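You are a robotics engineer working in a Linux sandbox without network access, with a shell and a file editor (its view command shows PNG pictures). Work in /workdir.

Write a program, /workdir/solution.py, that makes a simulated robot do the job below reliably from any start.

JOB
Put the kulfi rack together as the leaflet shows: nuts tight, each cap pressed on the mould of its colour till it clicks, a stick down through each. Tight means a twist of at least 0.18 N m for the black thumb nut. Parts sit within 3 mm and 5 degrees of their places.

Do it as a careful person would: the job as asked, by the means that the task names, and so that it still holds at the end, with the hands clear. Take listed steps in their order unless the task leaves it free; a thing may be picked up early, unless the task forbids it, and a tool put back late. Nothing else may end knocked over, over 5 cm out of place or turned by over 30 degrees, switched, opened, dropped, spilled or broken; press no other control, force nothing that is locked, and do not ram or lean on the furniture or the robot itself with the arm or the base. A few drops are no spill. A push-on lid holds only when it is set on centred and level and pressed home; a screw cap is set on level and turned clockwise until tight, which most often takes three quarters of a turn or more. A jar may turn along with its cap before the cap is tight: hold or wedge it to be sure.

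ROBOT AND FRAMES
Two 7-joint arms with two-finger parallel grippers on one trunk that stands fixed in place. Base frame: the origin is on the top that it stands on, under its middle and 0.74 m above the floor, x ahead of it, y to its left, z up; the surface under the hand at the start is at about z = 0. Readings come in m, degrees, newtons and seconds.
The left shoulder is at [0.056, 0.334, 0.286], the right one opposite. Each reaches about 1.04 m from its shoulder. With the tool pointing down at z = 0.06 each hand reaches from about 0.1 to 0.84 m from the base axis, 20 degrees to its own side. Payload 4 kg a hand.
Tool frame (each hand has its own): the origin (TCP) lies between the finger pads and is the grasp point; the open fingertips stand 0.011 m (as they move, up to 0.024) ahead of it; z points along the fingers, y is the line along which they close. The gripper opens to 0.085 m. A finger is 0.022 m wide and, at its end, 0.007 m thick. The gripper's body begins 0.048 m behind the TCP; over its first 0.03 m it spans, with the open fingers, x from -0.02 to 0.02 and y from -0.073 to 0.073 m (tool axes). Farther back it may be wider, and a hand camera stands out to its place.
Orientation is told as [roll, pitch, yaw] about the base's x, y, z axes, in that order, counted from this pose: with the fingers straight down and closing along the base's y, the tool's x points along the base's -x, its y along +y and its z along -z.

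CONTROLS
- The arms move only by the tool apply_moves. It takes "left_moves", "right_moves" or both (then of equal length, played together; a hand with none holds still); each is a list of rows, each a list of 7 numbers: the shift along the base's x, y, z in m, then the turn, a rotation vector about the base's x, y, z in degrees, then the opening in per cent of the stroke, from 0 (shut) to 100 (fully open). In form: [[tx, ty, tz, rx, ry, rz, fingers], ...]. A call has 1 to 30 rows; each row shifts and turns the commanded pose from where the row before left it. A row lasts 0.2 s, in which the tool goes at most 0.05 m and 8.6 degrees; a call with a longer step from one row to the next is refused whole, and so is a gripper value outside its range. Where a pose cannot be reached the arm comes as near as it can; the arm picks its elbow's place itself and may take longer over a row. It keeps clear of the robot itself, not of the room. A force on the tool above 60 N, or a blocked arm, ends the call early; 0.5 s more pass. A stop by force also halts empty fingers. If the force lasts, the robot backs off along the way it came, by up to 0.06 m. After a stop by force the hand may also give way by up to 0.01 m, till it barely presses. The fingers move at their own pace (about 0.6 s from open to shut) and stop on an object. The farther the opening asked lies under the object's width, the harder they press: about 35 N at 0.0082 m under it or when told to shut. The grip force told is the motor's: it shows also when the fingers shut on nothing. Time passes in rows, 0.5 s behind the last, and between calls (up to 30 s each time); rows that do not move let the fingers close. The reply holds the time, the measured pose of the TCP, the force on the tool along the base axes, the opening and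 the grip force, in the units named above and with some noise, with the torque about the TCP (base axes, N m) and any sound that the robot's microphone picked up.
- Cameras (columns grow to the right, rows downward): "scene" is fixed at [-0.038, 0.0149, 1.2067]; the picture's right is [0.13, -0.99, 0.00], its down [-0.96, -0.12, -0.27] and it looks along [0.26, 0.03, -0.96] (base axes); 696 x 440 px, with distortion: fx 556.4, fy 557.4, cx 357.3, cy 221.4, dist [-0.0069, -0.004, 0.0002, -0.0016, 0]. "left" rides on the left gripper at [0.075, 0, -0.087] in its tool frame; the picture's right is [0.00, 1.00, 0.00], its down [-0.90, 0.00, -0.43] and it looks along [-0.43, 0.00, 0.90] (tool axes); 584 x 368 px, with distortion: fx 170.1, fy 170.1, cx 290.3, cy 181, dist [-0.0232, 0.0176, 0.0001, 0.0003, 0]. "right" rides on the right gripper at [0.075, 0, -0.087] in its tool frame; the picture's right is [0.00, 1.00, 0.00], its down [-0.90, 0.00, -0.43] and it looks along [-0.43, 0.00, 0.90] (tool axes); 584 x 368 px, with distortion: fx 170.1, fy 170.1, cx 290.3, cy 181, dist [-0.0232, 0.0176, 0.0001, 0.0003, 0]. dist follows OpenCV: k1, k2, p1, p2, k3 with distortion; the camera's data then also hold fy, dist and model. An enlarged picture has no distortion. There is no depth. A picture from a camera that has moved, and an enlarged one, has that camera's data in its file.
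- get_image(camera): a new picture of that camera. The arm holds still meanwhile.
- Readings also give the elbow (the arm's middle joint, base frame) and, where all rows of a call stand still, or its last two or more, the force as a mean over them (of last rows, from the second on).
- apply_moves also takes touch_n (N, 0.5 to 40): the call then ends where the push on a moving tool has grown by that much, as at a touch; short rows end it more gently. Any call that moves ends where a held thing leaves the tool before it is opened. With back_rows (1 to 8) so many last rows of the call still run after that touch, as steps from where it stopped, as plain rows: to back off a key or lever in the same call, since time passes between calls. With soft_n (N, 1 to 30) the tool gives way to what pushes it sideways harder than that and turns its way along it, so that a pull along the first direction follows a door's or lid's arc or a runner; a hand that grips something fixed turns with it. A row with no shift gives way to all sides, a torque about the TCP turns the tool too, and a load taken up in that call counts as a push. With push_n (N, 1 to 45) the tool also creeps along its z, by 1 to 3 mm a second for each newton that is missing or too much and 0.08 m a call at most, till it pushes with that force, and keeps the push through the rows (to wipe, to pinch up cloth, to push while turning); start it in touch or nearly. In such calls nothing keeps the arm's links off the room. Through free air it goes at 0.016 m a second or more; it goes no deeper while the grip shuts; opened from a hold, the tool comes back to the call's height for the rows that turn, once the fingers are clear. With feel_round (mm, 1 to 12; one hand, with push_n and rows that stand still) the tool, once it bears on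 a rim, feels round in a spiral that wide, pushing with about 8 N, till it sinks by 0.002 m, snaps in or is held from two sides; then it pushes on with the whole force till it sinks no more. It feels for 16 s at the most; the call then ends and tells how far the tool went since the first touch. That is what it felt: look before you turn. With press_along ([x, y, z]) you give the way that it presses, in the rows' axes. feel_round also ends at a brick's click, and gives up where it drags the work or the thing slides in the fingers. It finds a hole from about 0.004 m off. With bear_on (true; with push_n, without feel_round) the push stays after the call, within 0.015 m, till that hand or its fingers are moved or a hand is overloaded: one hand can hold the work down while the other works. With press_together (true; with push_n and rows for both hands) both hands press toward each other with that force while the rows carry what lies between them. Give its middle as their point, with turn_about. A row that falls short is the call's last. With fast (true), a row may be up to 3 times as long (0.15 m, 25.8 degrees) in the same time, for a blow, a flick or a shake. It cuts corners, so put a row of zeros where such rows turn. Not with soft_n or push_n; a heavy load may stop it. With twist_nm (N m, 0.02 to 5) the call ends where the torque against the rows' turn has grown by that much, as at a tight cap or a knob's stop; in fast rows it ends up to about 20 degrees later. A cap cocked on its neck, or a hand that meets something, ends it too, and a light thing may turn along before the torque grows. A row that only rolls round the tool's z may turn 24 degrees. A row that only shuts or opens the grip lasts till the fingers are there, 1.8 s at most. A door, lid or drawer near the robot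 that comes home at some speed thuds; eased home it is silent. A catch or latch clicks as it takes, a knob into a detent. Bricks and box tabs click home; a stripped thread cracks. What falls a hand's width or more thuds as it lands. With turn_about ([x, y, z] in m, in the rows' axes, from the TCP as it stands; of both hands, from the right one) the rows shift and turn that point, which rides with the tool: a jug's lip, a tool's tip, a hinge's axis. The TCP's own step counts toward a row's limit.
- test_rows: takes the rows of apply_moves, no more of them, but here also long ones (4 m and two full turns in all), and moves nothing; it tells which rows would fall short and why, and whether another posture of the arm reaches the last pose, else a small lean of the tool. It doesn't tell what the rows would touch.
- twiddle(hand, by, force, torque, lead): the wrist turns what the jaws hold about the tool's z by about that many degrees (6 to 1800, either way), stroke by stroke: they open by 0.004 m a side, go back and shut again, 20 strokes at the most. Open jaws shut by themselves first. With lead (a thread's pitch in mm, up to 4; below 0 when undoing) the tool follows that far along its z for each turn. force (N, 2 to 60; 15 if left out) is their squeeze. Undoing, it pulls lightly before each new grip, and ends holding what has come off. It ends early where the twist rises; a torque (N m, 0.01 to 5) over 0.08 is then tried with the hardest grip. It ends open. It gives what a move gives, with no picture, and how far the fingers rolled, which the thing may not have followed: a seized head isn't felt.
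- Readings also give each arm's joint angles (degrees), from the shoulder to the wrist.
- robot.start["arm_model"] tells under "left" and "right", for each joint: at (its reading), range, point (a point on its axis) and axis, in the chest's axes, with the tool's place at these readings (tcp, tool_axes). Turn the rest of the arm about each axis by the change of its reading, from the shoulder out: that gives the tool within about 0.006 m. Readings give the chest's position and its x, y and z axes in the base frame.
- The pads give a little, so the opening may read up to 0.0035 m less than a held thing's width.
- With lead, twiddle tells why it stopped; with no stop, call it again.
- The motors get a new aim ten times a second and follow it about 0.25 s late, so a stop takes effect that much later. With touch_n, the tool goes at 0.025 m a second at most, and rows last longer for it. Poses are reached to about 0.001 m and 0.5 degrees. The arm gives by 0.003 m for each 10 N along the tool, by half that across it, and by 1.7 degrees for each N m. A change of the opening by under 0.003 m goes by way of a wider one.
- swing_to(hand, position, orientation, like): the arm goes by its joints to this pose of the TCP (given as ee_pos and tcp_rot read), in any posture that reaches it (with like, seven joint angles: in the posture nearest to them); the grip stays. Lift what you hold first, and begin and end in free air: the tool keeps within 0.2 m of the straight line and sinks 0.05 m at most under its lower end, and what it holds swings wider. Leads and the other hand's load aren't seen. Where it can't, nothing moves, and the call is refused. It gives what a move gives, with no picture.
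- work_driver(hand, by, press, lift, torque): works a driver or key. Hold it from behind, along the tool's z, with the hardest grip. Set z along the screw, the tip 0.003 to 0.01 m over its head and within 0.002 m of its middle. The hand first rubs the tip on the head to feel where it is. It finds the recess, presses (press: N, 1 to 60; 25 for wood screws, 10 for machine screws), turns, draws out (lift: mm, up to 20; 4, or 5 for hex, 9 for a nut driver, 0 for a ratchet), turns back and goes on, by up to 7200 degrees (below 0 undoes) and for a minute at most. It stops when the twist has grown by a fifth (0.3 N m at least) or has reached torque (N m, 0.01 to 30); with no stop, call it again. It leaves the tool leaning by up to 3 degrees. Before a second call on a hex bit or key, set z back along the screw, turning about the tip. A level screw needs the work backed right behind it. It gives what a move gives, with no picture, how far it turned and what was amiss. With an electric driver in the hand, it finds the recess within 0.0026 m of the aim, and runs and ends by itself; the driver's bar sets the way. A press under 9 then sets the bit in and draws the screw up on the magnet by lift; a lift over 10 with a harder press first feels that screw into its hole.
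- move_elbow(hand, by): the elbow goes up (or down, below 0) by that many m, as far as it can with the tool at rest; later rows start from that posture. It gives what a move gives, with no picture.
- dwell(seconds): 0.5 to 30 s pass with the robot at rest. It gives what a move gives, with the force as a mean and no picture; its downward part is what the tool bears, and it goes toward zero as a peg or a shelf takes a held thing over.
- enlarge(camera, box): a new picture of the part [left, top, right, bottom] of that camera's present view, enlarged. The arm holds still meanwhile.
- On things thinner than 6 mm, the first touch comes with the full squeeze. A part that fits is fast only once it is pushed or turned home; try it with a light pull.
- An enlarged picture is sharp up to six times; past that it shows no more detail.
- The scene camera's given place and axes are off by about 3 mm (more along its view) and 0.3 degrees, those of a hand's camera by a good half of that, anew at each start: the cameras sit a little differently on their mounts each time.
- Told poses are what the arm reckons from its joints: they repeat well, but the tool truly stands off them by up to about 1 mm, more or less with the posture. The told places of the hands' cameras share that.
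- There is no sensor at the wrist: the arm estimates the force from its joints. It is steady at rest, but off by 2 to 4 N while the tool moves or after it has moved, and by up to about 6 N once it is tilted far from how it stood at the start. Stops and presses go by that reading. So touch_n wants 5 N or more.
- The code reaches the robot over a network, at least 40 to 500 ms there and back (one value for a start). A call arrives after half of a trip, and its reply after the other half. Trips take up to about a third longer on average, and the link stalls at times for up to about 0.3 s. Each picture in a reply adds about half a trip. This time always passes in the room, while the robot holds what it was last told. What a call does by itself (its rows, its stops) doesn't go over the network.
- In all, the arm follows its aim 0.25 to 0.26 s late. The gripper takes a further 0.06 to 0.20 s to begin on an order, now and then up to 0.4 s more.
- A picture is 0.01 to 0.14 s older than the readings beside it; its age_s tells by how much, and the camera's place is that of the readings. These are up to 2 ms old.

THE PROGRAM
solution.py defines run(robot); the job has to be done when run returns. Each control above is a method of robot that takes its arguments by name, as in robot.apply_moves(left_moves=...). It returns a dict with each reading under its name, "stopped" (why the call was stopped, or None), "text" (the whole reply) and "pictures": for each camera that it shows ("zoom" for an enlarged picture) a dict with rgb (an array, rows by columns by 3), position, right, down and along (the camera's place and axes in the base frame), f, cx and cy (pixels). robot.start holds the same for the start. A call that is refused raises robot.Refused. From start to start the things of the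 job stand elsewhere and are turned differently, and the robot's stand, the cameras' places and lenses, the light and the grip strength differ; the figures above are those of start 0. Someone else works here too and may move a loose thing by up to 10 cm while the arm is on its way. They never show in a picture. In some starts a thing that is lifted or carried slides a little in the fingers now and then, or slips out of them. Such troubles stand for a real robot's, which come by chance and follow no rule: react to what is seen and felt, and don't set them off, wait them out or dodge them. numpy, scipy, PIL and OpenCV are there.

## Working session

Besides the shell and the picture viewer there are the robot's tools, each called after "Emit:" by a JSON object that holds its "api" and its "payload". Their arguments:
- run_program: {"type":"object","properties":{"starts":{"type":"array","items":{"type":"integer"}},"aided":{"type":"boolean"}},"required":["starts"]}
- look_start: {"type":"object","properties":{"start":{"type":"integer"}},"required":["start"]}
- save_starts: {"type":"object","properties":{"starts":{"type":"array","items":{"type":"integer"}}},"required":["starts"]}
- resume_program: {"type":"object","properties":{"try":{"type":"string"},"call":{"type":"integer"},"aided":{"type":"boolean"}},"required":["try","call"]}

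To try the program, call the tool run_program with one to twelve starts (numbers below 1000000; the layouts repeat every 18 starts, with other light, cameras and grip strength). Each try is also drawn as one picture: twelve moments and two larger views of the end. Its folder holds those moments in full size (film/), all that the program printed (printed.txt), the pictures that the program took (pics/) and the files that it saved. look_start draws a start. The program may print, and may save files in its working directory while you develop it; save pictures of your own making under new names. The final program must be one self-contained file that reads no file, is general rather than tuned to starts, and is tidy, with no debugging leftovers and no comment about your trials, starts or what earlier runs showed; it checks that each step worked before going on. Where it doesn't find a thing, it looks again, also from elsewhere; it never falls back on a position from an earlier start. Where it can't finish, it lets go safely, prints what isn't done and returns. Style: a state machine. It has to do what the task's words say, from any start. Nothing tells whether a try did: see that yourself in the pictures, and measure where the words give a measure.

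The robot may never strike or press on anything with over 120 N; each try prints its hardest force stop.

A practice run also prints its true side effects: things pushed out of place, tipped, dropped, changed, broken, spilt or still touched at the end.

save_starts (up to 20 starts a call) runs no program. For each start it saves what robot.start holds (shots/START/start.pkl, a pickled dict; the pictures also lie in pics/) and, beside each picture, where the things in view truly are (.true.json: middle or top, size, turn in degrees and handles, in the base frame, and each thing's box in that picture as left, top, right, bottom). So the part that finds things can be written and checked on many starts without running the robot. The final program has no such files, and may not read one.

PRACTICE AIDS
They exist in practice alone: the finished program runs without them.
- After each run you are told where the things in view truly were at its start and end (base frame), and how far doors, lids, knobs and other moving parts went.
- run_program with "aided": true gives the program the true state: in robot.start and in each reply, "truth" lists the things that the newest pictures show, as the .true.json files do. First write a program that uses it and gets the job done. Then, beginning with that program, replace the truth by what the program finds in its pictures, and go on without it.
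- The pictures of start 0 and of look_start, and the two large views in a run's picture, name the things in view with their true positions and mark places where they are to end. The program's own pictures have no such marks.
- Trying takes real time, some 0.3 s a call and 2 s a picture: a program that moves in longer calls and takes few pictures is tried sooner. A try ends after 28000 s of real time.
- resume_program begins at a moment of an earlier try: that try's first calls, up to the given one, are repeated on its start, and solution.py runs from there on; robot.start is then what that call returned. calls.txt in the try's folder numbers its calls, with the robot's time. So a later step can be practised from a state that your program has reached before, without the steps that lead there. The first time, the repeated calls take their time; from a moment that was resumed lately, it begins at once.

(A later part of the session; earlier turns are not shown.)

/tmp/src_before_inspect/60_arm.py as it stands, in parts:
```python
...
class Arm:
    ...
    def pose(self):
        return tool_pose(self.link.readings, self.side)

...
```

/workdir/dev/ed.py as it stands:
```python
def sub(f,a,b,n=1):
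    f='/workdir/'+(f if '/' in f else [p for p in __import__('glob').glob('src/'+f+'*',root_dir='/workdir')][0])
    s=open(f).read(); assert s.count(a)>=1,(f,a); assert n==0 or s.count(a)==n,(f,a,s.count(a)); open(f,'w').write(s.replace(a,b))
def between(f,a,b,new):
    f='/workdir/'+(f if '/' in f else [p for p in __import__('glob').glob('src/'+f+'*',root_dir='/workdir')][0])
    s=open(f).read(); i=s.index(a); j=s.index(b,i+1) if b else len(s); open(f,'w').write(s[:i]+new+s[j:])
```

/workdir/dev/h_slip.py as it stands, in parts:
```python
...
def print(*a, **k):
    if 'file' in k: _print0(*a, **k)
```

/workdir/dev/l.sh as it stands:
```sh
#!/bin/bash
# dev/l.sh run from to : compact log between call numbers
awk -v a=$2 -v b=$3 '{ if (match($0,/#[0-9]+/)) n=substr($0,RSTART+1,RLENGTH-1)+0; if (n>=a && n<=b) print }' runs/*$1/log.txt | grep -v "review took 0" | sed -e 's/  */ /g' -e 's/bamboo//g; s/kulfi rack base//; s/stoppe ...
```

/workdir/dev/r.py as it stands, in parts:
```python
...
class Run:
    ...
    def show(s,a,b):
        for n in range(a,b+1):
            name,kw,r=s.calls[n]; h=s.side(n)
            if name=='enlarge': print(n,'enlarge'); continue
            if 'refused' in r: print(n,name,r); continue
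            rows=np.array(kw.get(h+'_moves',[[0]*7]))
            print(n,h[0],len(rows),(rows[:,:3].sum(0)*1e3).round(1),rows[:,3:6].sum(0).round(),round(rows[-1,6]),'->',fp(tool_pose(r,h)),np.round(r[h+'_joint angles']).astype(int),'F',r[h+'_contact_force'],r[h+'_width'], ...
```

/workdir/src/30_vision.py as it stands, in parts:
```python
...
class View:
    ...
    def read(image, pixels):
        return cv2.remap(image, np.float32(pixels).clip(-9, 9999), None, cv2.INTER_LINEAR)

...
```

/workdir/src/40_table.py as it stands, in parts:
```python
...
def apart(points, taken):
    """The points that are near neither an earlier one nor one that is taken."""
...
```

Emit:
{"api": "run_program", "payload": {"starts": [21,22,23,24,27,29,33,34], "aided": true}}

```text
start 21: the program ran to its end; ended at 300 s after 103 calls; force stops 0; side effects: none; picture: runs/032_start21/film.png
truly, at the start (base frame, m): kulfi rack base middle [0.328, 0.217, 0.031], turned -77.0 degrees; holed guide middle [0.225, -0.1, 0.022], turned -90.0 degrees; pink kulfi mould middle [0.12, 0.431, 0.035], turned -75.0 degrees; bamboo stick middle [0.299, 0.01, 0.069], turned -90.0 degrees; green kulfi mould middle [0.453, 0.534, 0.035], turned 56.0 degrees; bamboo stick middle [0.299, -0.03, 0.069], turned -90.0 degrees; orange kulfi mould middle [0.162, 0.242, 0.035], turned -113.0 degrees; bamboo stick middle [0.3, -0.07, 0.069], turned -90.0 degrees; blue kulfi mould middle [0.207, 0.53, 0.039], turned -84.0 degrees; bamboo stick middle [0.299, -0.11, 0.069], turned -90.0 degrees; black thumb nut middle [0.452, -0.095, 0.009], turned 18.0 degrees; black thumb nut middle [0.426, -0.246, 0.009], turned -161.0 degrees; pink mould cap middle [0.443, 0.739, 0.012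], turned 147.0 degrees; green mould cap middle [0.196, 0.35, 0.012], turned -15.0 degrees; orange mould cap middle [0.325, 0.488, 0.016], turned -122.0 degrees; blue mould cap middle [0.072, 0.636, 0.012], turned 127.0 degrees
truly, at the end (base frame, m): kulfi rack base middle [0.328, 0.217, 0.031], turned -77.0 degrees; holed guide middle [0.3, 0.137, 0.024], turned -71.0 degrees; pink kulfi mould middle [0.12, 0.431, 0.035], turned -75.0 degrees; bamboo stick middle [0.298, 0.009, 0.069], turned -90.0 degrees; green kulfi mould middle [0.453, 0.534, 0.035], turned 56.0 degrees; bamboo stick middle [0.299, -0.029, 0.069], turned -90.0 degrees; orange kulfi mould middle [0.162, 0.242, 0.035], turned -113.0 degrees; bamboo stick middle [0.301, -0.07, 0.069], turned -90.0 degrees; blue kulfi mould middle [0.207, 0.53, 0.039], turned -84.0 degrees; bamboo stick middle [0.299, -0.11, 0.069], turned -90.0 degrees; black thumb nut middle [0.452, -0.095, 0.009], turned 18.0 degrees; black thumb nut middle [0.426, -0.246, 0.009], turned -161.0 degrees; pink mould cap middle [0.443, 0.739, 0.012], turned 147.0 degrees; green mould cap middle [0.196, 0.35, 0.012], turned -15.0 degrees; orange mould cap middle [0.325, 0.488, 0.016], turned -122.0 degrees; blue mould cap middle [0.072, 0.636, 0.012], turned 127.0 degrees
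guide carry 48 [300 137  24] t25
Traceback (most recent call last):
  File "solution.py", line 1999, in run
    job.run()
    ~~~~~~~^^
  File "solution.py", line 1468, in run
    step = getattr(self, step.name.lower())()
  File "solution.py", line 1984, in f
    try: return old(self)
                ~~~^^^^^^
  File "solution.py", line 1638, in survey
    self.table.review(views)
    ~~~~~~~~~~~~~~~~~^^^^^^^
  File "solution.py", line 1958, in review
    try: r = _review(self, views, *a, **k)
             ~~~~~~~^^^^^^^^^^^^^^^^^^^^^^
  File "solution.py", line 856, in review
    self.locate(missing, views)
    ~~~~~~~~~~~^^^^^^^^^^^^^^^^
  File "solution.py", line 896, in locate
    poses = [thing.pose] * thing.found + [match.pose for shape, match in offers if shape is thing.shape]
            ~~~~~~~~~~~~~^~~~~~~~~~~~~
TypeError: can't multiply sequence by non-int of type 'numpy.bool'

guide carry 48 [300 137  24] t25
t 299.3 calls 103 cpu 163

start 22: the program ran to its end; ended at 322 s after 120 calls; force stops 0; side effects: none; picture: runs/032_start22/film.png
truly, at the start (base frame, m): kulfi rack base middle [0.149, -0.125, 0.031], turned -91.0 degrees; holed guide middle [0.231, -0.441, 0.022], turned -92.0 degrees; pink kulfi mould middle [0.172, 0.168, 0.035], turned 34.0 degrees; bamboo stick middle [0.31, -0.334, 0.069], turned -92.0 degrees; green kulfi mould middle [0.252, 0.166, 0.039], turned 105.0 degrees; bamboo stick middle [0.308, -0.374, 0.069], turned -92.0 degrees; orange kulfi mould middle [0.444, 0.18, 0.035], turned -33.0 degrees; bamboo stick middle [0.31, -0.415, 0.069], turned -92.0 degrees; blue kulfi mould middle [0.239, 0.245, 0.039], turned -17.0 degrees; black thumb nut middle [0.326, -0.555, 0.013], turned -58.0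 degrees; black thumb nut middle [0.304, -0.643, 0.009], turned -140.0 degrees; pink mould cap middle [0.417, 0.321, 0.012], turned 77.0 degrees; green mould cap middle [0.321, -0.144, 0.012], turned 155.0 degrees; orange mould cap middle [0.233, 0.402, 0.012], turned 37.0 degrees; blue mould cap middle [0.248, 0.005, 0.012], turned -7.0 degrees; leaflet middle [0.544, -0.14, 0.133], turned -91.0 degrees
truly, at the end (base frame, m): kulfi rack base middle [0.149, -0.125, 0.031], turned -91.0 degrees; holed guide middle [0.149, -0.125, 0.051], turned 89.0 degrees; pink kulfi mould middle [0.172, 0.168, 0.035], turned 34.0 degrees; bamboo stick middle [0.314, -0.332, 0.069], turned -91.0 degrees; green kulfi mould middle [0.252, 0.166, 0.039], turned 105.0 degrees; bamboo stick middle [0.31, -0.374, 0.069], turned -95.0 degrees; orange kulfi mould middle [0.444, 0.18, 0.035], turned -33.0 degrees; bamboo stick middle [0.31, -0.416, 0.069], turned -93.0 degrees; blue kulfi mould middle [0.239, 0.245, 0.039], turned -17.0 degrees; bamboo stick middle [0.306, -0.454, 0.069], turned -92.0 degrees; black thumb nut middle [0.25, -0.577, 0.017], turned 46.0 degrees; black thumb nut middle [0.304, -0.643, 0.009], turned -140.0 degrees; pink mould cap middle [0.417, 0.321, 0.012], turned 77.0 degrees; green mould cap middle [0.321, -0.144, 0.012], turned 155.0 degrees; orange mould cap middle [0.233, 0.402, 0.012], turned 37.0 degrees; blue mould cap middle [0.248, 0.005, 0.012], turned -7.0 degrees
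guide carry 43 [ 360 -395   26] t15 OK@88
first nut carry 117
~~~^^
  File "solution.py", line 1468, in run
    step = getattr(self, step.name.lower())()
  File "solution.py", line 1984, in f
    try: return old(self)
                ~~~^^^^^^
  File "solution.py", line 1857, in recover
    self.table.review([arm.view()], near=arm.pose.p, held=move.part if self.laden else None)
    ~~~~~~~~~~~~~~~~~^^^^^^^^^^^^^^^^^^^^^^^^^^^^^^^^^^^^^^^^^^^^^^^^^^^^^^^^^^^^^^^^^^^^^^^
  File "solution.py", line 1958, in review
    try: r = _review(self, views, *a, **k)
             ~~~~~~~^^^^^^^^^^^^^^^^^^^^^^
  File "solution.py", line 856, in review
    self.locate(missing, views)
    ~~~~~~~~~~~^^^^^^^^^^^^^^^^
  File "solution.py", line 896, in locate
    poses = [thing.pose] * thing.found + [match.pose for shape, match in offers if shape is thing.shape]
            ~~~~~~~~~~~~~^~~~~~~~~~~~~
TypeError: can't multiply sequence by non-int of type 'numpy.bool'

guide carry 43 [ 360 -395   26] t15 OK@88
first nut carry 117
t 321.1 calls 120 cpu 161

start 23: the program ran to its end; ended at 215 s after 80 calls; force stops 0; side effects: none; picture: runs/032_start23/film.png
truly, at the start (base frame, m): kulfi rack base middle [0.313, 0.079, 0.031], turned -180.0 degrees; holed guide middle [0.275, -0.357, 0.022], turned -86.0 degrees; pink kulfi mould middle [0.496, 0.239, 0.035], turned 57.0 degrees; bamboo stick middle [0.341, -0.241, 0.069], turned -86.0 degrees; green kulfi mould middle [0.127, 0.195, 0.035], turned -125.0 degrees; bamboo stick middle [0.344, -0.281, 0.069], turned -86.0 degrees; orange kulfi mould middle [0.399, -0.072, 0.035], turned 126.0 degrees; bamboo stick middle [0.348, -0.321, 0.069], turned -86.0 degrees; blue kulfi mould middle [0.5,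 0.341, 0.035], turned -101.0 degrees; bamboo stick middle [0.35, -0.361, 0.069], turned -86.0 degrees; black thumb nut middle [0.265, -0.163, 0.009], turned 165.0 degrees; black thumb nut middle [0.409, -0.363, 0.013], turned 28.0 degrees; pink mould cap middle [0.339, 0.386, 0.016], turned 144.0 degrees; green mould cap middle [0.166, 0.356, 0.012], turned -130.0 degrees; orange mould cap middle [0.353, 0.51, 0.012], turned 67.0 degrees; blue mould cap middle [0.199, -0.048, 0.012], turned -52.0 degrees
truly, at the end (base frame, m): kulfi rack base middle [0.313, 0.079, 0.031], turned -180.0 degrees; holed guide middle [0.292, 0.003, 0.006], turned 4.0 degrees; pink kulfi mould middle [0.496, 0.239, 0.035], turned 57.0 degrees; bamboo stick middle [0.341, -0.241, 0.069], turned -86.0 degrees; green kulfi mould middle [0.127, 0.195, 0.035], turned -125.0 degrees; bamboo stick middle [0.344, -0.281, 0.069], turned -86.0 degrees; orange kulfi mould middle [0.399, -0.072, 0.035], turned 126.0 degrees; bamboo stick middle [0.349, -0.321, 0.069], turned -86.0 degrees; blue kulfi mould middle [0.5, 0.341, 0.035], turned -101.0 degrees; bamboo stick middle [0.35, -0.36, 0.069], turned -86.0 degrees; black thumb nut middle [0.265, -0.163, 0.009], turned 165.0 degrees; black thumb nut middle [0.409, -0.363, 0.013], turned 28.0 degrees; pink mould cap middle [0.339, 0.386, 0.016], turned 144.0 degrees; green mould cap middle [0.166, 0.356, 0.012], turned -130.0 degrees; orange mould cap middle [0.353, 0.51, 0.012], turned 67.0 degrees; blue mould cap middle [0.168, -0.093, 0.012], turned -61.0 degrees
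guide carry 45 [ 307 -104    8] t3
~~~^^
  File "solution.py", line 1468, in run
    step = getattr(self, step.name.lower())()
  File "solution.py", line 1984, in f
    try: return old(self)
                ~~~^^^^^^
  File "solution.py", line 1857, in recover
    self.table.review([arm.view()], near=arm.pose.p, held=move.part if self.laden else None)
    ~~~~~~~~~~~~~~~~~^^^^^^^^^^^^^^^^^^^^^^^^^^^^^^^^^^^^^^^^^^^^^^^^^^^^^^^^^^^^^^^^^^^^^^^
  File "solution.py", line 1958, in review
    try: r = _review(self, views, *a, **k)
             ~~~~~~~^^^^^^^^^^^^^^^^^^^^^^
  File "solution.py", line 856, in review
    self.locate(missing, views)
    ~~~~~~~~~~~^^^^^^^^^^^^^^^^
  File "solution.py", line 896, in locate
    poses = [thing.pose] * thing.found + [match.pose for shape, match in offers if shape is thing.shape]
            ~~~~~~~~~~~~~^~~~~~~~~~~~~
TypeError: can't multiply sequence by non-int of type 'numpy.bool'

guide carry 45 [ 307 -104    8] t3
t 214.2 calls 80 cpu 134

start 24: the program ran to its end; ended at 2667 s after 1079 calls; force stops 0; side effects: none; picture: runs/032_start24/film.png
truly, at the start (base frame, m): kulfi rack base middle [0.276, -0.076, 0.031], turned -87.0 degrees; holed guide middle [0.173, -0.391, 0.022], turned -93.0 degrees; pink kulfi mould middle [-0.002, 0.185, 0.035], turned -106.0 degrees; bamboo stick middle [0.252, -0.284, 0.069], turned -93.0 degrees; green kulfi mould middle [0.218, 0.113, 0.039], turned 86.0 degrees; bamboo stick middle [0.25, -0.324, 0.069], turned -93.0 degrees; orange kulfi mould middle [0.216, 0.293, 0.039], turned 155.0 degrees; bamboo stick middle [0.252, -0.365, 0.069], turned -93.0 degrees; blue kulfi mould middle [0.178, -0.136, 0.035], turned -99.0 degrees; bamboo stick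 middle [0.247, -0.404, 0.069], turned -93.0 degrees; black thumb nut middle [0.314, -0.387, 0.013], turned -62.0 degrees; black thumb nut middle [0.299, -0.323, 0.013], turned -80.0 degrees; pink mould cap middle [0.292, 0.453, 0.012], turned 61.0 degrees; green mould cap middle [0.368, 0.238, 0.012], turned -88.0 degrees; orange mould cap middle [0.092, 0.075, 0.012], turned -13.0 degrees; blue mould cap middle [0.185, 0.209, 0.016], turned 37.0 degrees
truly, at the end (base frame, m): kulfi rack base middle [0.276, -0.076, 0.031], turned -86.0 degrees; holed guide middle [0.277, -0.075, 0.051], turned -86.0 degrees; bamboo stick middle [0.271, 0.01, 0.077], turned -65.0 degrees; bamboo stick middle [0.26, -0.213, 0.058], turned -107.0 degrees; bamboo stick middle [0.252, -0.365, 0.069], turned -93.0 degrees; blue kulfi mould middle [0.281, -0.162, 0.043], turned -101.0 degrees; bamboo stick middle [0.249, -0.405, 0.069], turned -93.0 degrees; black thumb nut middle [0.284, -0.2, 0.068], turned -120.0 degrees; black thumb nut middle [0.268, 0.049, 0.068], turned 110.0 degrees; pink mould cap middle [0.271, 0.01, 0.082], turned 8.0 degrees; green mould cap middle [0.275, -0.047, 0.082], turned -120.0 degrees; orange mould cap middle [0.278, -0.105, 0.082], turned 4.0 degrees; blue mould cap middle [0.281, -0.161, 0.082], turned -99.0 degrees; folded yellow t-shirt middle [0.084, -0.809, 0.03], turned -89.0 degrees; folded yellow t-shirt middle [0.087, -0.805, 0.01], turned -91.0 degrees; blue basket middle [0.314, -0.838, 0.018], turned 0.0 degrees
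guide carry 46 [ 326 -404   22] t13 OK@80
first nut carry 109 [ 142 -191    9] t180 OK@290
pink mould aim 337 [270  12  43] t0 OK@350
green mould carry 369 [203 164  28] t70 OK@463
orange mould carry 476 [408 -55  19] t82 OK@610
pink cap carry 651 [282 197  16] t0 OK@728
orange cap grasp 771 [93 73 12] t0 OK@809
blue cap carry 825 [72  3 12] t0 OK@973
stick for the pink cap grasp 993 [ 252 -282   69] t4 OK@1040
stick for the green cap carry 1076
~~~^^
  File "solution.py", line 1468, in run
    step = getattr(self, step.name.lower())()
  File "solution.py", line 1984, in f
    try: return old(self)
                ~~~^^^^^^
  File "solution.py", line 1857, in recover
    self.table.review([arm.view()], near=arm.pose.p, held=move.part if self.laden else None)
    ~~~~~~~~~~~~~~~~~^^^^^^^^^^^^^^^^^^^^^^^^^^^^^^^^^^^^^^^^^^^^^^^^^^^^^^^^^^^^^^^^^^^^^^^
  File "solution.py", line 1958, in review
    try: r = _review(self, views, *a, **k)
             ~~~~~~~^^^^^^^^^^^^^^^^^^^^^^
  File "solution.py", line 856, in review
    self.locate(missing, views)
    ~~~~~~~~~~~^^^^^^^^^^^^^^^^
  File "solution.py", line 896, in locate
    poses = [thing.pose] * thing.found + [match.pose for shape, match in offers if shape is thing.shape]
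            ~~~~~~~~~~~~~^~~~~~~~~~~~~
TypeError: can't multiply sequence by non-int of type 'numpy.bool'

guide carry 46 [ 326 -404   22] t13 OK@80
first nut carry 109 [ 142 -191    9] t180 OK@290
pink mould aim 337 [270  12  43] t0 OK@350
green mould carry 369 [203 164  28] t70 OK@463
orange mould carry 476 [408 -55  19] t82 OK@610
pink cap carry 651 [282 197  16] t0 OK@728
orange cap grasp 771 [93 73 12] t0 OK@809
blue cap carry 825 [72  3 12] t0 OK@973
stick for the pink cap grasp 993 [ 252 -282   69] t4 OK@1040
stick for the green cap carry 1076
t 2665.9 calls 1079 cpu 787

start 27: the simulator could not run this start; take another

start 29: the program ran to its end; ended at 2194 s after 956 calls; force stops 0; side effects: none; picture: runs/032_start29/film.png
truly, at the start (base frame, m): kulfi rack base middle [0.284, -0.136, 0.031], turned -93.0 degrees; holed guide middle [0.182, -0.453, 0.022], turned -89.0 degrees; pink kulfi mould middle [0.104, -0.114, 0.035], turned -114.0 degrees; bamboo stick middle [0.255, -0.342, 0.069], turned -89.0 degrees; green kulfi mould middle [0.358, 0.167, 0.035], turned -5.0 degrees; bamboo stick middle [0.255, -0.381, 0.069], turned -89.0 degrees; orange kulfi mould middle [0.04, 0.143, 0.035], turned -122.0 degrees; bamboo stick middle [0.259, -0.423, 0.069], turned -89.0 degrees; blue kulfi mould middle [0.382, 0.311, 0.035], turned -135.0 degrees; bamboo stick middle [0.256, -0.462, 0.069], turned -89.0 degrees; black thumb nut middle [0.304, -0.368, 0.013], turned 112.0 degrees; black thumb nut middle [0.032, -0.402, 0.009], turned -169.0 degrees; pink mould cap middle [0.183, 0.182, 0.016], turned 92.0 degrees; green mould cap middle [0.164, 0.401, 0.012], turned -92.0 degrees; orange mould cap middle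 [0.192, 0.29, 0.016], turned -90.0 degrees; blue mould cap middle [0.216, 0.103, 0.016], turned 31.0 degrees
truly, at the end (base frame, m): kulfi rack base middle [0.284, -0.136, 0.031], turned -93.0 degrees; holed guide middle [0.285, -0.136, 0.051], turned 87.0 degrees; pink kulfi mould middle [0.29, -0.049, 0.043], turned -90.0 degrees; bamboo stick middle [0.291, -0.05, 0.077], turned -72.0 degrees; green kulfi mould middle [0.287, -0.107, 0.043], turned -78.0 degrees; bamboo stick middle [0.248, -0.293, 0.012], turned -134.0 degrees; orange kulfi mould middle [0.284, -0.165, 0.043], turned -68.0 degrees; bamboo stick middle [0.259, -0.425, 0.069], turned -89.0 degrees; blue kulfi mould middle [0.28, -0.223, 0.044], turned -178.0 degrees; bamboo stick middle [0.258, -0.464, 0.069], turned -89.0 degrees; black thumb nut middle [0.292, -0.011, 0.068], turned -14.0 degrees; black thumb nut middle [0.277, -0.26, 0.068], turned -69.0 degrees; pink mould cap middle [0.29, -0.05, 0.082], turned 46.0 degrees; green mould cap middle [0.287, -0.107, 0.082], turned -20.0 degrees; orange mould cap middle [0.284, -0.165, 0.082], turned -132.0 degrees; blue mould cap middle [0.281, -0.221, 0.083], turned 45.0 degrees
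guide carry 42 [ 348 -478   20] t12 OK@81
first nut carry 109 [  18 -170    9] t180 OK@310
pink mould aim 384 [289 -48  43] t0 OK@397
green mould carry 412 [400 102  19] t82 OK@490
orange mould carry 509 [222 -82  35] t0 OK@553
pink cap carry 615 [292  29  21] t21 OK@691
orange cap grasp 729 [210 297  16] t0 OK@778
blue cap carry 791 [175 -74  12] t0 OK@867
stick for the pink cap grasp 881 [ 255 -344   69] t2 OK@935
stick for the green cap carry 953
~~~^^
  File "solution.py", line 1468, in run
    step = getattr(self, step.name.lower())()
  File "solution.py", line 1984, in f
    try: return old(self)
                ~~~^^^^^^
  File "solution.py", line 1857, in recover
    self.table.review([arm.view()], near=arm.pose.p, held=move.part if self.laden else None)
    ~~~~~~~~~~~~~~~~~^^^^^^^^^^^^^^^^^^^^^^^^^^^^^^^^^^^^^^^^^^^^^^^^^^^^^^^^^^^^^^^^^^^^^^^
  File "solution.py", line 1958, in review
    try: r = _review(self, views, *a, **k)
             ~~~~~~~^^^^^^^^^^^^^^^^^^^^^^
  File "solution.py", line 856, in review
    self.locate(missing, views)
    ~~~~~~~~~~~^^^^^^^^^^^^^^^^
  File "solution.py", line 896, in locate
    poses = [thing.pose] * thing.found + [match.pose for shape, match in offers if shape is thing.shape]
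            ~~~~~~~~~~~~~^~~~~~~~~~~~~
TypeError: can't multiply sequence by non-int of type 'numpy.bool'

guide carry 42 [ 348 -478   20] t12 OK@81
first nut carry 109 [  18 -170    9] t180 OK@310
pink mould aim 384 [289 -48  43] t0 OK@397
green mould carry 412 [400 102  19] t82 OK@490
orange mould carry 509 [222 -82  35] t0 OK@553
pink cap carry 615 [292  29  21] t21 OK@691
orange cap grasp 729 [210 297  16] t0 OK@778
blue cap carry 791 [175 -74  12] t0 OK@867
stick for the pink cap grasp 881 [ 255 -344   69] t2 OK@935
stick for the green cap carry 953
t 2193.5 calls 956 cpu 648

start 33: the program ran to its end; ended at 2589 s after 1023 calls; force stops 0; side effects: none; picture: runs/032_start33/film.png
truly, at the start (base frame, m): kulfi rack base middle [0.334, -0.085, 0.031], turned -99.0 degrees; holed guide middle [0.237, -0.404, 0.022], turned -92.0 degrees; pink kulfi mould middle [0.243, 0.247, 0.039], turned -29.0 degrees; bamboo stick middle [0.316, -0.297, 0.069], turned -92.0 degrees; green kulfi mould middle [0.304, 0.45, 0.035], turned -132.0 degrees; bamboo stick middle [0.314, -0.337, 0.069], turned -92.0 degrees; orange kulfi mould middle [0.447, 0.238, 0.035], turned 175.0 degrees; bamboo stick middle [0.316, -0.378, 0.069], turned -92.0 degrees; blue kulfi mould middle [0.37, 0.319, 0.039], turned -15.0 degrees; bamboo stick middle [0.311, -0.417, 0.069], turned -92.0 degrees; black thumb nut middle [0.444, -0.401, 0.009], turned -157.0 degrees; pink mould cap middle [0.071, 0.235, 0.012], turned -47.0 degrees; green mould cap middle [0.088, -0.183, 0.012], turned -38.0 degrees; orange mould cap middle [0.154, 0.39, 0.012], turned -171.0 degrees; blue mould cap middle [0.184, 0.044, 0.012], turned 25.0 degrees; leaflet middle [0.566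, -0.064, 0.133], turned -95.0 degrees
truly, at the end (base frame, m): kulfi rack base middle [0.334, -0.085, 0.031], turned -99.0 degrees; holed guide middle [0.34, -0.033, 0.014], turned -100.0 degrees; pink kulfi mould middle [0.348, 0.001, 0.043], turned -33.0 degrees; bamboo stick middle [0.349, 0.0, 0.077], turned 156.0 degrees; green kulfi mould middle [0.339, -0.057, 0.043], turned 137.0 degrees; bamboo stick middle [0.329, -0.114, 0.077], turned 145.0 degrees; orange kulfi mould middle [0.328, -0.114, 0.043], turned 137.0 degrees; bamboo stick middle [0.34, -0.057, 0.077], turned -106.0 degrees; blue kulfi mould middle [0.318, -0.182, 0.049], turned -119.0 degrees; bamboo stick middle [0.481, 0.46, 0.002], turned 135.0 degrees; black thumb nut middle [0.446, -0.4, 0.009], turned -150.0 degrees; black thumb nut middle [0.138, -0.364, 0.009], turned -19.0 degrees; pink mould cap middle [0.348, 0.001, 0.082], turned -40.0 degrees; green mould cap middle [0.339, -0.057, 0.082], turned -43.0 degrees; orange mould cap middle [0.328, -0.114, 0.082], turned 167.0 degrees; blue mould cap middle [0.184, 0.044, 0.012], turned 25.0 degrees
guide carry 46 [ 366 -362   26] t16 FAIL@144
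pink mould carry 157 [294 126  39] t0 OK@197
orange mould aim 239 [ 327 -113   43] t0 OK@252
blue mould carry 264 [343 245  23] t82 FAIL@503
pink cap carry 516 [242  50  12] t180 OK@641
orange cap carry 681 [277 156  16] t0 OK@722
stick for the pink cap carry 736 [425 -90   2] t90 OK@810
stick for the green cap carry 825 [ 360 -216   16] t92 OK@922
stick for the orange cap carry 936 [ 270 -260   14] t83 OK@1021
t 2589.3 calls 1023 cpu 1010

start 34: the program ran to its end; ended at 435 s after 152 calls; force stops 1, the hardest at 78 N; side effects: kulfi nut on the floor; picture: runs/032_start34/film.png
truly, at the start (base frame, m): kulfi rack base middle [0.306, -0.111, 0.031], turned -129.0 degrees; holed guide middle [0.275, -0.44, 0.022], turned -89.0 degrees; pink kulfi mould middle [0.417, 0.084, 0.039], turned 144.0 degrees; bamboo stick middle [0.347, -0.328, 0.069], turned -89.0 degrees; green kulfi mould middle [0.226, 0.341, 0.035], turned -23.0 degrees; bamboo stick middle [0.347, -0.368, 0.069], turned -89.0 degrees; orange kulfi mould middle [0.507, 0.287, 0.035], turned 164.0 degrees; bamboo stick middle [0.352, -0.409, 0.069], turned -89.0 degrees; blue kulfi mould middle [0.349, 0.306, 0.039], turned -118.0 degrees; bamboo stick middle [0.349, -0.448, 0.069], turned -89.0 degrees; black thumb nut middle [0.144, -0.307, 0.009], turned -55.0 degrees; black thumb nut middle [0.463, -0.658, 0.009], turned 123.0 degrees; pink mould cap middle [0.501, 0.178, 0.012], turned 43.0 degrees; green mould cap middle [0.285, 0.128, 0.016], turned -81.0 degrees; orange mould cap middle [0.187, 0.087, 0.012], turned 131.0 degrees; blue mould cap middle [0.392, 0.393, 0.012], turned -162.0 degrees
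truly, at the end (base frame, m): kulfi rack base middle [0.306, -0.111, 0.031], turned -129.0 degrees; holed guide middle [0.305, -0.112, 0.051], turned -129.0 degrees; pink kulfi mould middle [0.417, 0.084, 0.039], turned 144.0 degrees; bamboo stick middle [0.369, -0.317, 0.069], turned -88.0 degrees; green kulfi mould middle [0.226, 0.341, 0.035], turned -23.0 degrees; bamboo stick middle [0.37, -0.357, 0.069], turned -88.0 degrees; orange kulfi mould middle [0.507, 0.287, 0.035], turned 164.0 degrees; bamboo stick middle [0.371, -0.394, 0.069], turned -90.0 degrees; blue kulfi mould middle [0.349, 0.306, 0.039], turned -118.0 degrees; bamboo stick middle [0.369, -0.439, 0.069], turned -83.0 degrees; black thumb nut middle [-0.258, 0.08, -0.731], turned -110.0 degrees; black thumb nut middle [0.463, -0.658, 0.009], turned 123.0 degrees; pink mould cap middle [0.501, 0.178, 0.012], turned 43.0 degrees; green mould cap middle [0.285, 0.128, 0.016], turned -81.0 degrees; orange mould cap middle [0.187, 0.087, 0.012], turned 131.0 degrees; blue mould cap middle [0.392, 0.393, 0.012], turned -162.0 degrees
guide carry 44 [ 302 -383   29] t12 OK@134
first nut carry 149
~~~^^
  File "solution.py", line 1468, in run
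    step = getattr(self, step.name.lower())()
  File "solution.py", line 1984, in f
    try: return old(self)
                ~~~^^^^^^
  File "solution.py", line 1857, in recover
    self.table.review([arm.view()], near=arm.pose.p, held=move.part if self.laden else None)
    ~~~~~~~~~~~~~~~~~^^^^^^^^^^^^^^^^^^^^^^^^^^^^^^^^^^^^^^^^^^^^^^^^^^^^^^^^^^^^^^^^^^^^^^^
  File "solution.py", line 1958, in review
    try: r = _review(self, views, *a, **k)
             ~~~~~~~^^^^^^^^^^^^^^^^^^^^^^
  File "solution.py", line 856, in review
    self.locate(missing, views)
    ~~~~~~~~~~~^^^^^^^^^^^^^^^^
  File "solution.py", line 896, in locate
    poses = [thing.pose] * thing.found + [match.pose for shape, match in offers if shape is thing.shape]
            ~~~~~~~~~~~~~^~~~~~~~~~~~~
TypeError: can't multiply sequence by non-int of type 'numpy.bool'

guide carry 44 [ 302 -383   29] t12 OK@134
first nut carry 149
t 434.1 calls 152 cpu 182
```

```bash
cd /workdir && python - <<'EOF'
exec(open('/workdir/dev/ed.py').read())
sub('40','''                poses = [thing.pose] * thing.found + [match.pose for shape, match in offers if shape is thing.shape]
                likeliest = apart([pose(thing.shape.middle) for pose in poses], thing.looked_at)[:2]
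''','''                places = [match.pose(shape.middle) for shape, match in offers if shape is thing.shape]
                likeliest = apart([thing.middle] + places if thing.found else places, thing.looked_at)[:2]
''')
EOF
grep -n "\] \* " src/*.py | cut -c1-170
cat > dev/s.sh <<'EOF'
#!/bin/bash
# dev/s.sh run from to : recovery-level log
dev/l.sh $1 $2 $3 400 | grep -E "SETBACK|examine|plan |SURVEY|review [A-Z]|SLIP|COLLECT|RESULT" | sed -E -e "s/\{'left.*//; s/([0-9])\.[0-9]*( |\])/\1\2/g; s/ yaw (-?[0-9]+) tilt / y\1 t/g; s/\*\* COLLECT.*'centre': (\[[^]]*\]).*/TRUE \1/; s/\[ /[/g; s/ \]/]/g" | cut -c1-${4:-150}
EOF
chmod +x dev/s.sh; for x in "032_start21 48 110" "032_start23 45 90" "032_start33 46 144" "032_start34 44 134" "032_start33 264 503"; do echo "== $x"; dev/s.sh $x; done
```

```text
src/20_shapes.py:12:    return np.c_[x + radius * np.cos(a), radius * np.sin(a), np.full(len(a), z)] * MM
src/20_shapes.py:114:    [ring(3.3, 0)[::-1]] * 3,  # its bore counts thrice, since little else tells which end is up
src/25_body.py:47:    return Pose(stance[:3] + R[:, 2] * HAND_LENGTH, R).at_height(stance[HEIGHT])
src/30_vision.py:128:            yield view, pieces.mean(axis=1), along[:, ::-1] * (-1, 1)
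src/30_vision.py:183:            weighted = rates.T * pull[rows, best] * 40 / len(rows)
src/30_vision.py:196:    pixels = view.project(points)[:, None] + outward[:, None] * offsets[..., None] * width
src/30_vision.py:203:            (clean * (0.3 + 0.7 * drop))[:, 1:-1] * crest)
src/30_vision.py:215:        pixels = view.project(tips[:, None] + np.linspace(1.9 * MM, 3.3 * MM, 6)[:, None] * side)
src/30_vision.py:218:    band = (np.minimum(np.sqrt(flanks[0] * flanks[1]), 0.3) - 0.13) * view.shows(tips)
src/55_plan.py:15:    return Pose(X * hold.aside + Z * height - R[:, 2] * (fingertip(hold.width) - hold.depth), R).inverse
src/55_plan.py:88:        for end in [goal] * bool(goal and not move.spot) + self.free_spots:
src/60_arm.py:66:                rows += [self.row(offset(at, pose) / count)] * count
src/60_arm.py:78:        return [self.row(np.r_[0, 0, 0, tool.axis * angle / count])] * count
src/60_arm.py:140:        box = np.r_[middle - half, middle + half].clip(0, self.lens["rgb"].shape[1::-1] * 2)
src/70_job.py:341:            target = target.shifted(np.cross(target.R @ Y, Z) * (0, 0, 4, -4, 7, -7)[self.effort.misses % 6] * MM)
src/70_job.py:351:                arm.play([arm.row()] * 2, push_n=8, feel_round=spiral, press_along=[0, 0, -1])
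src/70_job.py:369:            arm.play([arm.row((0, 0, 0, 0, 0, -8))] * count, push_n=5, turn_about=(nut.pose.p - arm.pose.p).tolist())
src/70_job.py:397:            self.arm.play([self.arm.row()] * 3, push_n=force, press_along=[0, 0, -1])
== 032_start21 48 110
 review GUIDE bright [300 136 20] y108 t0 s 0.51
 TRUE [0.3, 0.137, 0]
 #61 examine 4v lead [300 137 22] 17s NOTHING
 #69 examine 4v lead [282 191 22] 14s NOTHING
 #77 examine 4v lead [329 216 161] 13s NOTHING
[214s #77] SURVEY guide
== 032_start23 45 90
 review GUIDE bright [307 -100 18] y145 t0 s 0.51
 review CAP blue [170 -94 0] y0 t0 s 0.58
 TRUE [0.307, -0.104, 0]
 #58 examine 4v lead [307 -101 21] 14s mid [308 -105 8] tilt 3 | holed guide err [0 -0 -0] tilt 3
 plan 0.8s right cost 1 w 0 pick [307 -104 22] y146 t176 place [313 77 65] y-179 t180 spot None
 !! SETBACK the right arm was stopped: stopped in row 2 (right hand): the held thing left the tool; the commanded pose is now the measured one 
== 032_start33 46 144
 review GUIDE bright [390 -416 20] y113 t0 s 0.57
 TRUE [0.366, -0.362, 0]
 #59 examine 4v lead [391 -417 22] 16s mid [391 -416 18] tilt 10 | no truth near
 plan 1.3s right cost 5 w 0 pick [392 -416 32] y-67 t174 place [334 -80 65] y-99 t175 spot None
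 !! SETBACK the guide does not sit in its place 
 #100 examine 4v lead [338 -84 50] 13s NOTHING
[218s #100] SURVEY guide
 review GUIDE bright MISSING
 #136 examine 4v lead [343 -33 55] 14s NOTHING
 #144 examine 4v lead [325 -143 22] 15s NOTHING
[358s #144] SURVEY guide
 ** RESULT guide carry 46 [366 -362 26] t16 FAIL@144
 plan 1.0s right cost 1 w 0 pick [243 247 79] y-106 t180 place [349 3 83] y-122 t180 spot None
 review GUIDE bright MISSING
== 032_start34 44 134
 review GUIDE bright [323 -438 20] y111 t0 s 0.51
 review STICK  MISSING
 TRUE [0.302, -0.383, 0]
 #57 examine 4v lead [324 -439 22] 13s mid [326 -436 34] tilt 9 | no truth near
 plan 0.8s right cost 13 w 0 pick [315 -417 46] y114 t172 place [293 -124 65] y-129 t170 spot None
 review STICK  [390 -294 55] y-108 t90 s 0.53
 !! SETBACK the right arm was stopped: stopped in row 2 (right hand): the force on the tool passed its limit at 78 N (the readings are from after the 
 review GUIDE bright [311 -369 20] y117 t0 s 0.53
 review BROWN_TRAY dark [351 -427 -0] y-87 t0 s 0.65
 review STICK  [363 -436 3] y-87 t0 s 0.75
 review STICK  [365 -386 4] y-0 t2 s 0.79
 #72 examine 4v lead [311 -370 22] 15s mid [313 -372 29] tilt 11 | holed guide err [0 -0 -0] tilt 11
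 plan 0.7s None
[222s #72] SURVEY guide
 review STICK  [360 -357 3] y-87 t2 s 0.56
 plan 0.5s left cost 10 w 0 pick [299 -349 40] y117 t161 place [321 -90 65] y50 t170 spot None
 review STICK  [359 -316 3] y-87 t0 s 0.49
 plan 0.7s left cost 13 w 0 pick [299 -349 40] y117 t161 place [321 -90 65] y50 t170 spot None
 ** RESULT guide carry 44 [302 -383 29] t12 OK@134
 plan 9.0s left cost 6 w 0 pick [147 -298 33] y-133 t160 place [143 -63 33] y135 t160 spot [140 -60 0] y-0 t0.0
== 032_start33 264 503
 review GUIDE bright [354 26 52] y80 t0 s 0.39
 review MOULD blue [352 211 18] y105 t82 s 0.72
 TRUE [0.343, 0.245, 0]
 #278 examine 4v lead [343 244 23] 19s mid [342 246 23] tilt 81 | blue  mould err [-0 1 0] tilt 82
 plan 3.6s left cost 14 w 0 pick [331 285 35] y-74 t128 place [203 -74 76] y60 t150 spot [200 -80 0] y-0 t0.0
 review GUIDE bright MISSING
 plan 3.8s left cost 14 w 0 pick [331 285 35] y-74 t128 place [203 -74 76] y60 t150 spot [200 -80 0] y-0 t0.0
 review GUIDE bright MISSING
 #308 examine 4v lead [200 -80 36] 17s mid [200 -80 35] tilt 0 | blue  mould err [-0 0 0] tilt 0
 plan 2.1s right cost 0 w 0 pick [200 -79 76] y-123 t180 place [319 -170 85] y-133 t180 spot None
 review GUIDE bright MISSING
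 !! SETBACK the blue mould is not where it was expected 
 review GUIDE bright MISSING
 review MOULD blue [319 -184 8] y0 t0 s 0.48
 #347 examine 4v lead [319 -185 43] 18s mid [320 -179 47] tilt 15 | blue  mould err [1 0 -0] tilt 18
 plan 9.1s right cost 3 w 0 pick [319 -188 87] y-110 t170 place [322 -166 85] y-104 t175 spot None
 review GUIDE bright MISSING
 !! SETBACK the blue mould is not where it was expected 
 review GUIDE bright [573 -307 20] y144 t0 s 0.56
 review MOULD blue [215 24 123] y0 t180 s 0.48
 #384 examine 4v lead [216 25 88] 17s NOTHING
 #392 examine 4v lead [318 -183 43] 18s mid [320 -178 46] tilt 16 | blue  mould err [1 -0 -0] tilt 20
 plan 5.4s left cost 5 w 0 pick [318 -186 87] y82 t178 place [320 -164 85] y100 t165 spot None
 !! SETBACK the blue mould does not sit in its place 
 #432 examine 4v lead [316 -182 46] 19s mid [318 -179 47] tilt 17 | blue  mould err [-0 -0 -0] tilt 18
 plan 6.2s right cost 7 w 0 pick [315 -188 87] y79 t173 place [318 -168 85] y119 t170 spot None
 !! SETBACK the blue mould does not sit in its place 
 #472 examine 4v lead [322 -185 46] 18s mid [325 -181 47] tilt 15 | blue  mould err [4 0 -1] tilt 19
 plan 12.8s right cost 7 w 0 pick [325 -191 86] y-162 t165 place [320 -171 84] y-70 t180 spot None
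 !! SETBACK the blue mould is not where it was expected 
 review MOULD blue [319 -185 8] y0 t0 s 0.41
 ** RESULT blue mould carry 264 [343 245 23] t82 FAIL@503
 plan 4.5s right cost 5 w 0 pick [75 230 39] y136 t160 place [352 1 109] y148 t160 spot None
```

```bash
cd /workdir && cat > /tmp/d.py <<'EOF'
exec(open('/workdir/dev/r.py').read())
np.set_printoptions(precision=1,suppress=True)
Run('032_start34').show(57,63); print(); Run('032_start23').show(66,79)
EOF
python /tmp/d.py | cut -c1-330; dev/l.sh 032_start34 57 63 170 | grep -v "review took"; dev/l.sh 032_start23 59 80 170 | grep -v "review took"
```

```text
57 enlarge
58 r 6 [  21.    85.1 -118.8] [  8.  -2. -44.] 85 -> [ 313.2 -417.4  121.7] yaw 113.8 tilt 172.2 [-42  14 -16 135  -8  31 -33] F [-3.1, -2.2, 2.4] 0.0729 
59 enlarge
60 enlarge
61 r 2 [  3.7   1.3 -52.4] [ 1. -2.  1.] 85 -> [ 317.6 -417.5   96. ] yaw 115.3 tilt 167.6 [-52  19 -24 140 -13  18 -23] F [0.1, -0.9, -0.1] 0.0796 ['stops so far: 1, the hardest at 78 N', 'stopped in row 2 (right hand): the force on the tool passed its limit at 78 N (the readings are from after the stop); the commanded pose is 
62 r 1 [0. 0. 0.] [0. 0. 0.] 85 -> [ 317.2 -417.9   96. ] yaw 115.3 tilt 168.8 [-49  18 -22 140 -11  19 -26] F [-0.3, -1.1, 1.7] 0.0729 ['stops so far: 1, the hardest at 78 N']
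63 r 2 [ 0.  0. 60.] [0. 0. 0.] 85 -> [ 317.4 -418.1  156.6] yaw 115.4 tilt 168.9 [-51   7 -22 134 -13  35 -25] F [-1.6, -0.5, 2.0] 0.0729 ['stops so far: 1, the hardest at 78 N']

66 r 2 [ -1.1  -0.1 -72.2] [-0.  0.  0.] 85 -> [ 306.8 -104.    45.6] yaw 146.4 tilt 176.6 [  24   36  -29  124   37   32 -114] F [-0.3, -0.2, 1.3] 0.072 
67 enlarge
68 r 1 [-0.3  0.2 -9.7] [-0. -0. -0.] 85 -> [ 306.7 -103.6   36.3] yaw 146.8 tilt 176.5 [  26   37  -26  124   39   30 -116] F [-0.1, 0.0, -0.1] 0.0724 
69 r 4 [  0.    0.  -13.4] [0. 0. 0.] 85 -> [ 306.8 -103.7   22.6] yaw 146.8 tilt 176.4 [  27   38  -24  125   40   28 -118] F [0.3, -0.8, 0.8] 0.072 
70 r 1 [-0.3 -0.1  0.3] [-0.  0. -0.] 85 -> [ 306.8 -104.    22.6] yaw 146.3 tilt 176.5 [  28   38  -24  125   40   28 -118] F [0.8, -1.0, 0.8] 0.072 
71 r 1 [0. 0. 0.] [0. 0. 0.] 56 -> [ 306.9 -103.9   22.6] yaw 146.3 tilt 176.5 [  28   38  -24  125   40   27 -118] F [-0.2, 0.1, 2.0] 0.0562 
72 r 4 [ -0.4   0.1 101.2] [-0.  0.  0.] 56 -> [ 305.9 -104.2  123.7] yaw 146.3 tilt 176.5 [  16   26  -38  120   26   45 -105] F [-0.2, -0.6, -0.6] 0.0562 
73 r 5 [  8.  182.1   2.3] [ 3.  1. 34.] 56 -> [314.   78.3 125.6] yaw 179.9 tilt 179.7 [ 32  42 -44  93  33  58 -86] F [0.9, 0.2, -1.1] 0.0562 
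74 r 2 [-0.2 90.   0. ] [-0.  0. -0.] 56 -> [314.  168.6 126. ] yaw 179.8 tilt 179.9 [ 42  50 -42  76  34  66 -87] F [0.7, -0.2, -1.4] 0.0562 
75 enlarge
76 enlarge
77 r 2 [ -0.4 -89.1   0.2] [ 0. -0.  0.] 56 -> [313.5  78.7 127.5] yaw -179.6 tilt 179.9 [ 31  42 -44  94  34  58 -86] F [-0.8, 1.6, 0.4] 0.0475 ['stopped in row 2 (right hand): the held thing left the tool; the commanded pose is now the measured one']
78 r 1 [0. 0. 0.] [0. 0. 0.] 85 -> [313.6  78.9 127.5] yaw -179.6 tilt 179.9 [ 31  42 -44  94  34  58 -86] F [-0.5, 0.9, 0.1] 0.0724 
79 r 2 [ 0.  0. 60.] [0. 0. 0.] 85 -> [313.7  78.7 188.6] yaw -179.7 tilt 179.8 [ 30  38 -47  89  29  66 -82] F [0.3, -0.5, -1.2] 0.0724 
 #57 examine 4v lead [ 324. -439. 22.] 13s mid [ 326. -436. 34.] tilt 9 | no truth near
[133s #57] CHOOSE guide
 plan 0.8s right cost 13.7 w 0.056 pick [ 315.5 -417.4 46.9] yaw 114.3 tilt 172.2 place [ 293.2 -124.8 65.6] yaw -129.5 tilt 170.0 spot None
[133s #57] REACH guide
 review STICK  [ 390.3 -294.2 55.6] yaw -108.7 tilt 90.2 s 0.53
 #60 fit GUIDE bright (8, 8, 3) s 0.66 n 356 d [ 1.7 1.5 -0.6] [ 327.8 -434.9 31.9] yaw 114.6 tilt 10.1 | no truth near
 #60 fit GUIDE bright (10, 10, 10) s 0.65 n 356 d [ 1.7 1.6 -1. ] [ 327.8 -434.9 31.5] yaw 114.4 tilt 9.1 | no truth near
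 #61  {} -> [ 317.6 -417.5 96. ] yaw 115.3 tilt 167.6 F [0.1, -0.9, -0.1] w 0.0796 g 0.3 q3 -23.8  stop stopped in row 2 (right hand): the force on the tool passed its li
 !! SETBACK the right arm was stopped: stopped in row 2 (right hand): the force on the tool passed its limit at 78 N (the readings are from after the stop); the commanded
[194s #61] RECOVER guide
 review GUIDE bright [ 311. -369.7 20.3] yaw 117.2 tilt 0.0 s 0.53
 review BROWN_TRAY dark [ 351.7 -427.4 -0.6] yaw -87.7 tilt 0.0 s 0.65
 review STICK  [ 363.7 -436.2 3.4] yaw -87.7 tilt 0.1 s 0.75
 review STICK  [ 365.3 -386.2 4. ] yaw -0.0 tilt 2.1 s 0.79
 #62 swing_to -> [219.9 680.1 229.8] yaw -114.8 tilt 180.0 F [0.1, -2.7, -0.5] w 0.0853 g 0.1 q3 1.7  stop 
 #65 fit GUIDE bright (8, 8, 3) s 0.88 n 408 d [-0.9 0.1 -0.1] [ 306.8 -104.9 5.5] yaw 146.4 tilt 3.4 | holed guide err [-0.2 -0.8 -0.5] tilt 3
 #65 fit GUIDE bright (10, 10, 10) s 0.88 n 408 d [-0.9 0.1 -0.2] [ 306.8 -104.9 5.5] yaw 146.4 tilt 3.2 | holed guide err [-0.2 -0.8 -0.5] tilt 3
 #67 fit GUIDE bright (8, 8, 3) s 0.85 n 259 d [-0.2 0.1 0.1] [ 306.6 -104.9 5.6] yaw 146.4 tilt 3.7 | holed guide err [-0.4 -0.7 -0.4] tilt 3
 #67 fit GUIDE bright (10, 10, 10) s 0.85 n 259 d [-0.2 0. 0.2] [ 306.6 -104.9 5.7] yaw 146.4 tilt 3.4 | holed guide err [-0.4 -0.8 -0.3] tilt 3
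 #69  {'touch_n': 7} -> [ 306.8 -103.7 22.6] yaw 146.8 tilt 176.4 F [0.3, -0.8, 0.8] w 0.072 g 0.1 q3 -24.1  stop 
[201s #70] GRASP guide
[204s #72] CARRY guide
[206s #73] AIM guide
 #75 fit GUIDE bright (4, 2.5, 1) s 0.76 n 192 d [-0.3 -1.9 0.1] [313.4 166.8 109.1] yaw 179.9 tilt 0.2 | holed guide err [-0.6 -1.2 -0.9] tilt 1
 #75 fit GUIDE bright (12, 2.5, 14) s 0.76 n 192 d [-0.2 -1.9 0.3] [313.4 166.8 109.3] yaw 179.9 tilt 0.4 | holed guide err [-0.6 -1.2 -0.7] tilt 1
 #76 fit BASE bright (8, 8, 3) s 0.69 n 614 d [-0.5 -0.2 0.2] [313. 77.7 0.3] yaw -179.8 tilt 0.0 |  err [ 0. -1.3 0.5] tilt 0
 #77  {} -> [313.5 78.7 127.5] yaw -179.6 tilt 179.9 F [-0.8, 1.6, 0.4] w 0.0475 g 0.1 q3 -44.4  stop stopped in row 2 (right hand): the held thing left the tool; the com
 !! SETBACK the right arm was stopped: stopped in row 2 (right hand): the held thing left the tool; the commanded pose is now the measured one {'left': [-64.2, 15.0, 1.8,
[211s #77] RECOVER guide
Traceback (most recent call last):
 File "solution.py", line 1999, in run
 job.run()
 ~~~~~~~^^
 File "solution.py", line 1468, in run
 step = getattr(self, step.name.lower())()
 File "solution.py", line 1984, in f
 try: return old(self)
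 ~~~^^^^^^
 File "solution.py", line 1857, in recover
 self.table.review([arm.view()], near=arm.pose.p, held=move.part if self.laden else None)
 ~~~~~~~~~~~~~~~~~^^^^^^^^^^^^^^^^^^^^^^^^^^^^^^^^^^^^^^^^^^^^^^^^^^^^^^^^^^^^^^^^^^^^^^^
 File "solution.py", line 1958, in review
 try: r = _review(self, views, *a, **k)
 ~~~~~~~^^^^^^^^^^^^^^^^^^^^^^
 File "solution.py", line 856, in review
 self.locate(missing, views)
 ~~~~~~~~~~~^^^^^^^^^^^^^^^^
 File "solution.py", line 896, in locate
 poses = [thing.pose] * thing.found + [match.pose for shape, match in offers if shape is thing.shape]
 ~~~~~~~~~~~~~^~~~~~~~~~~~~
TypeError: can't multiply sequence by non-int of type 'numpy.bool'
```

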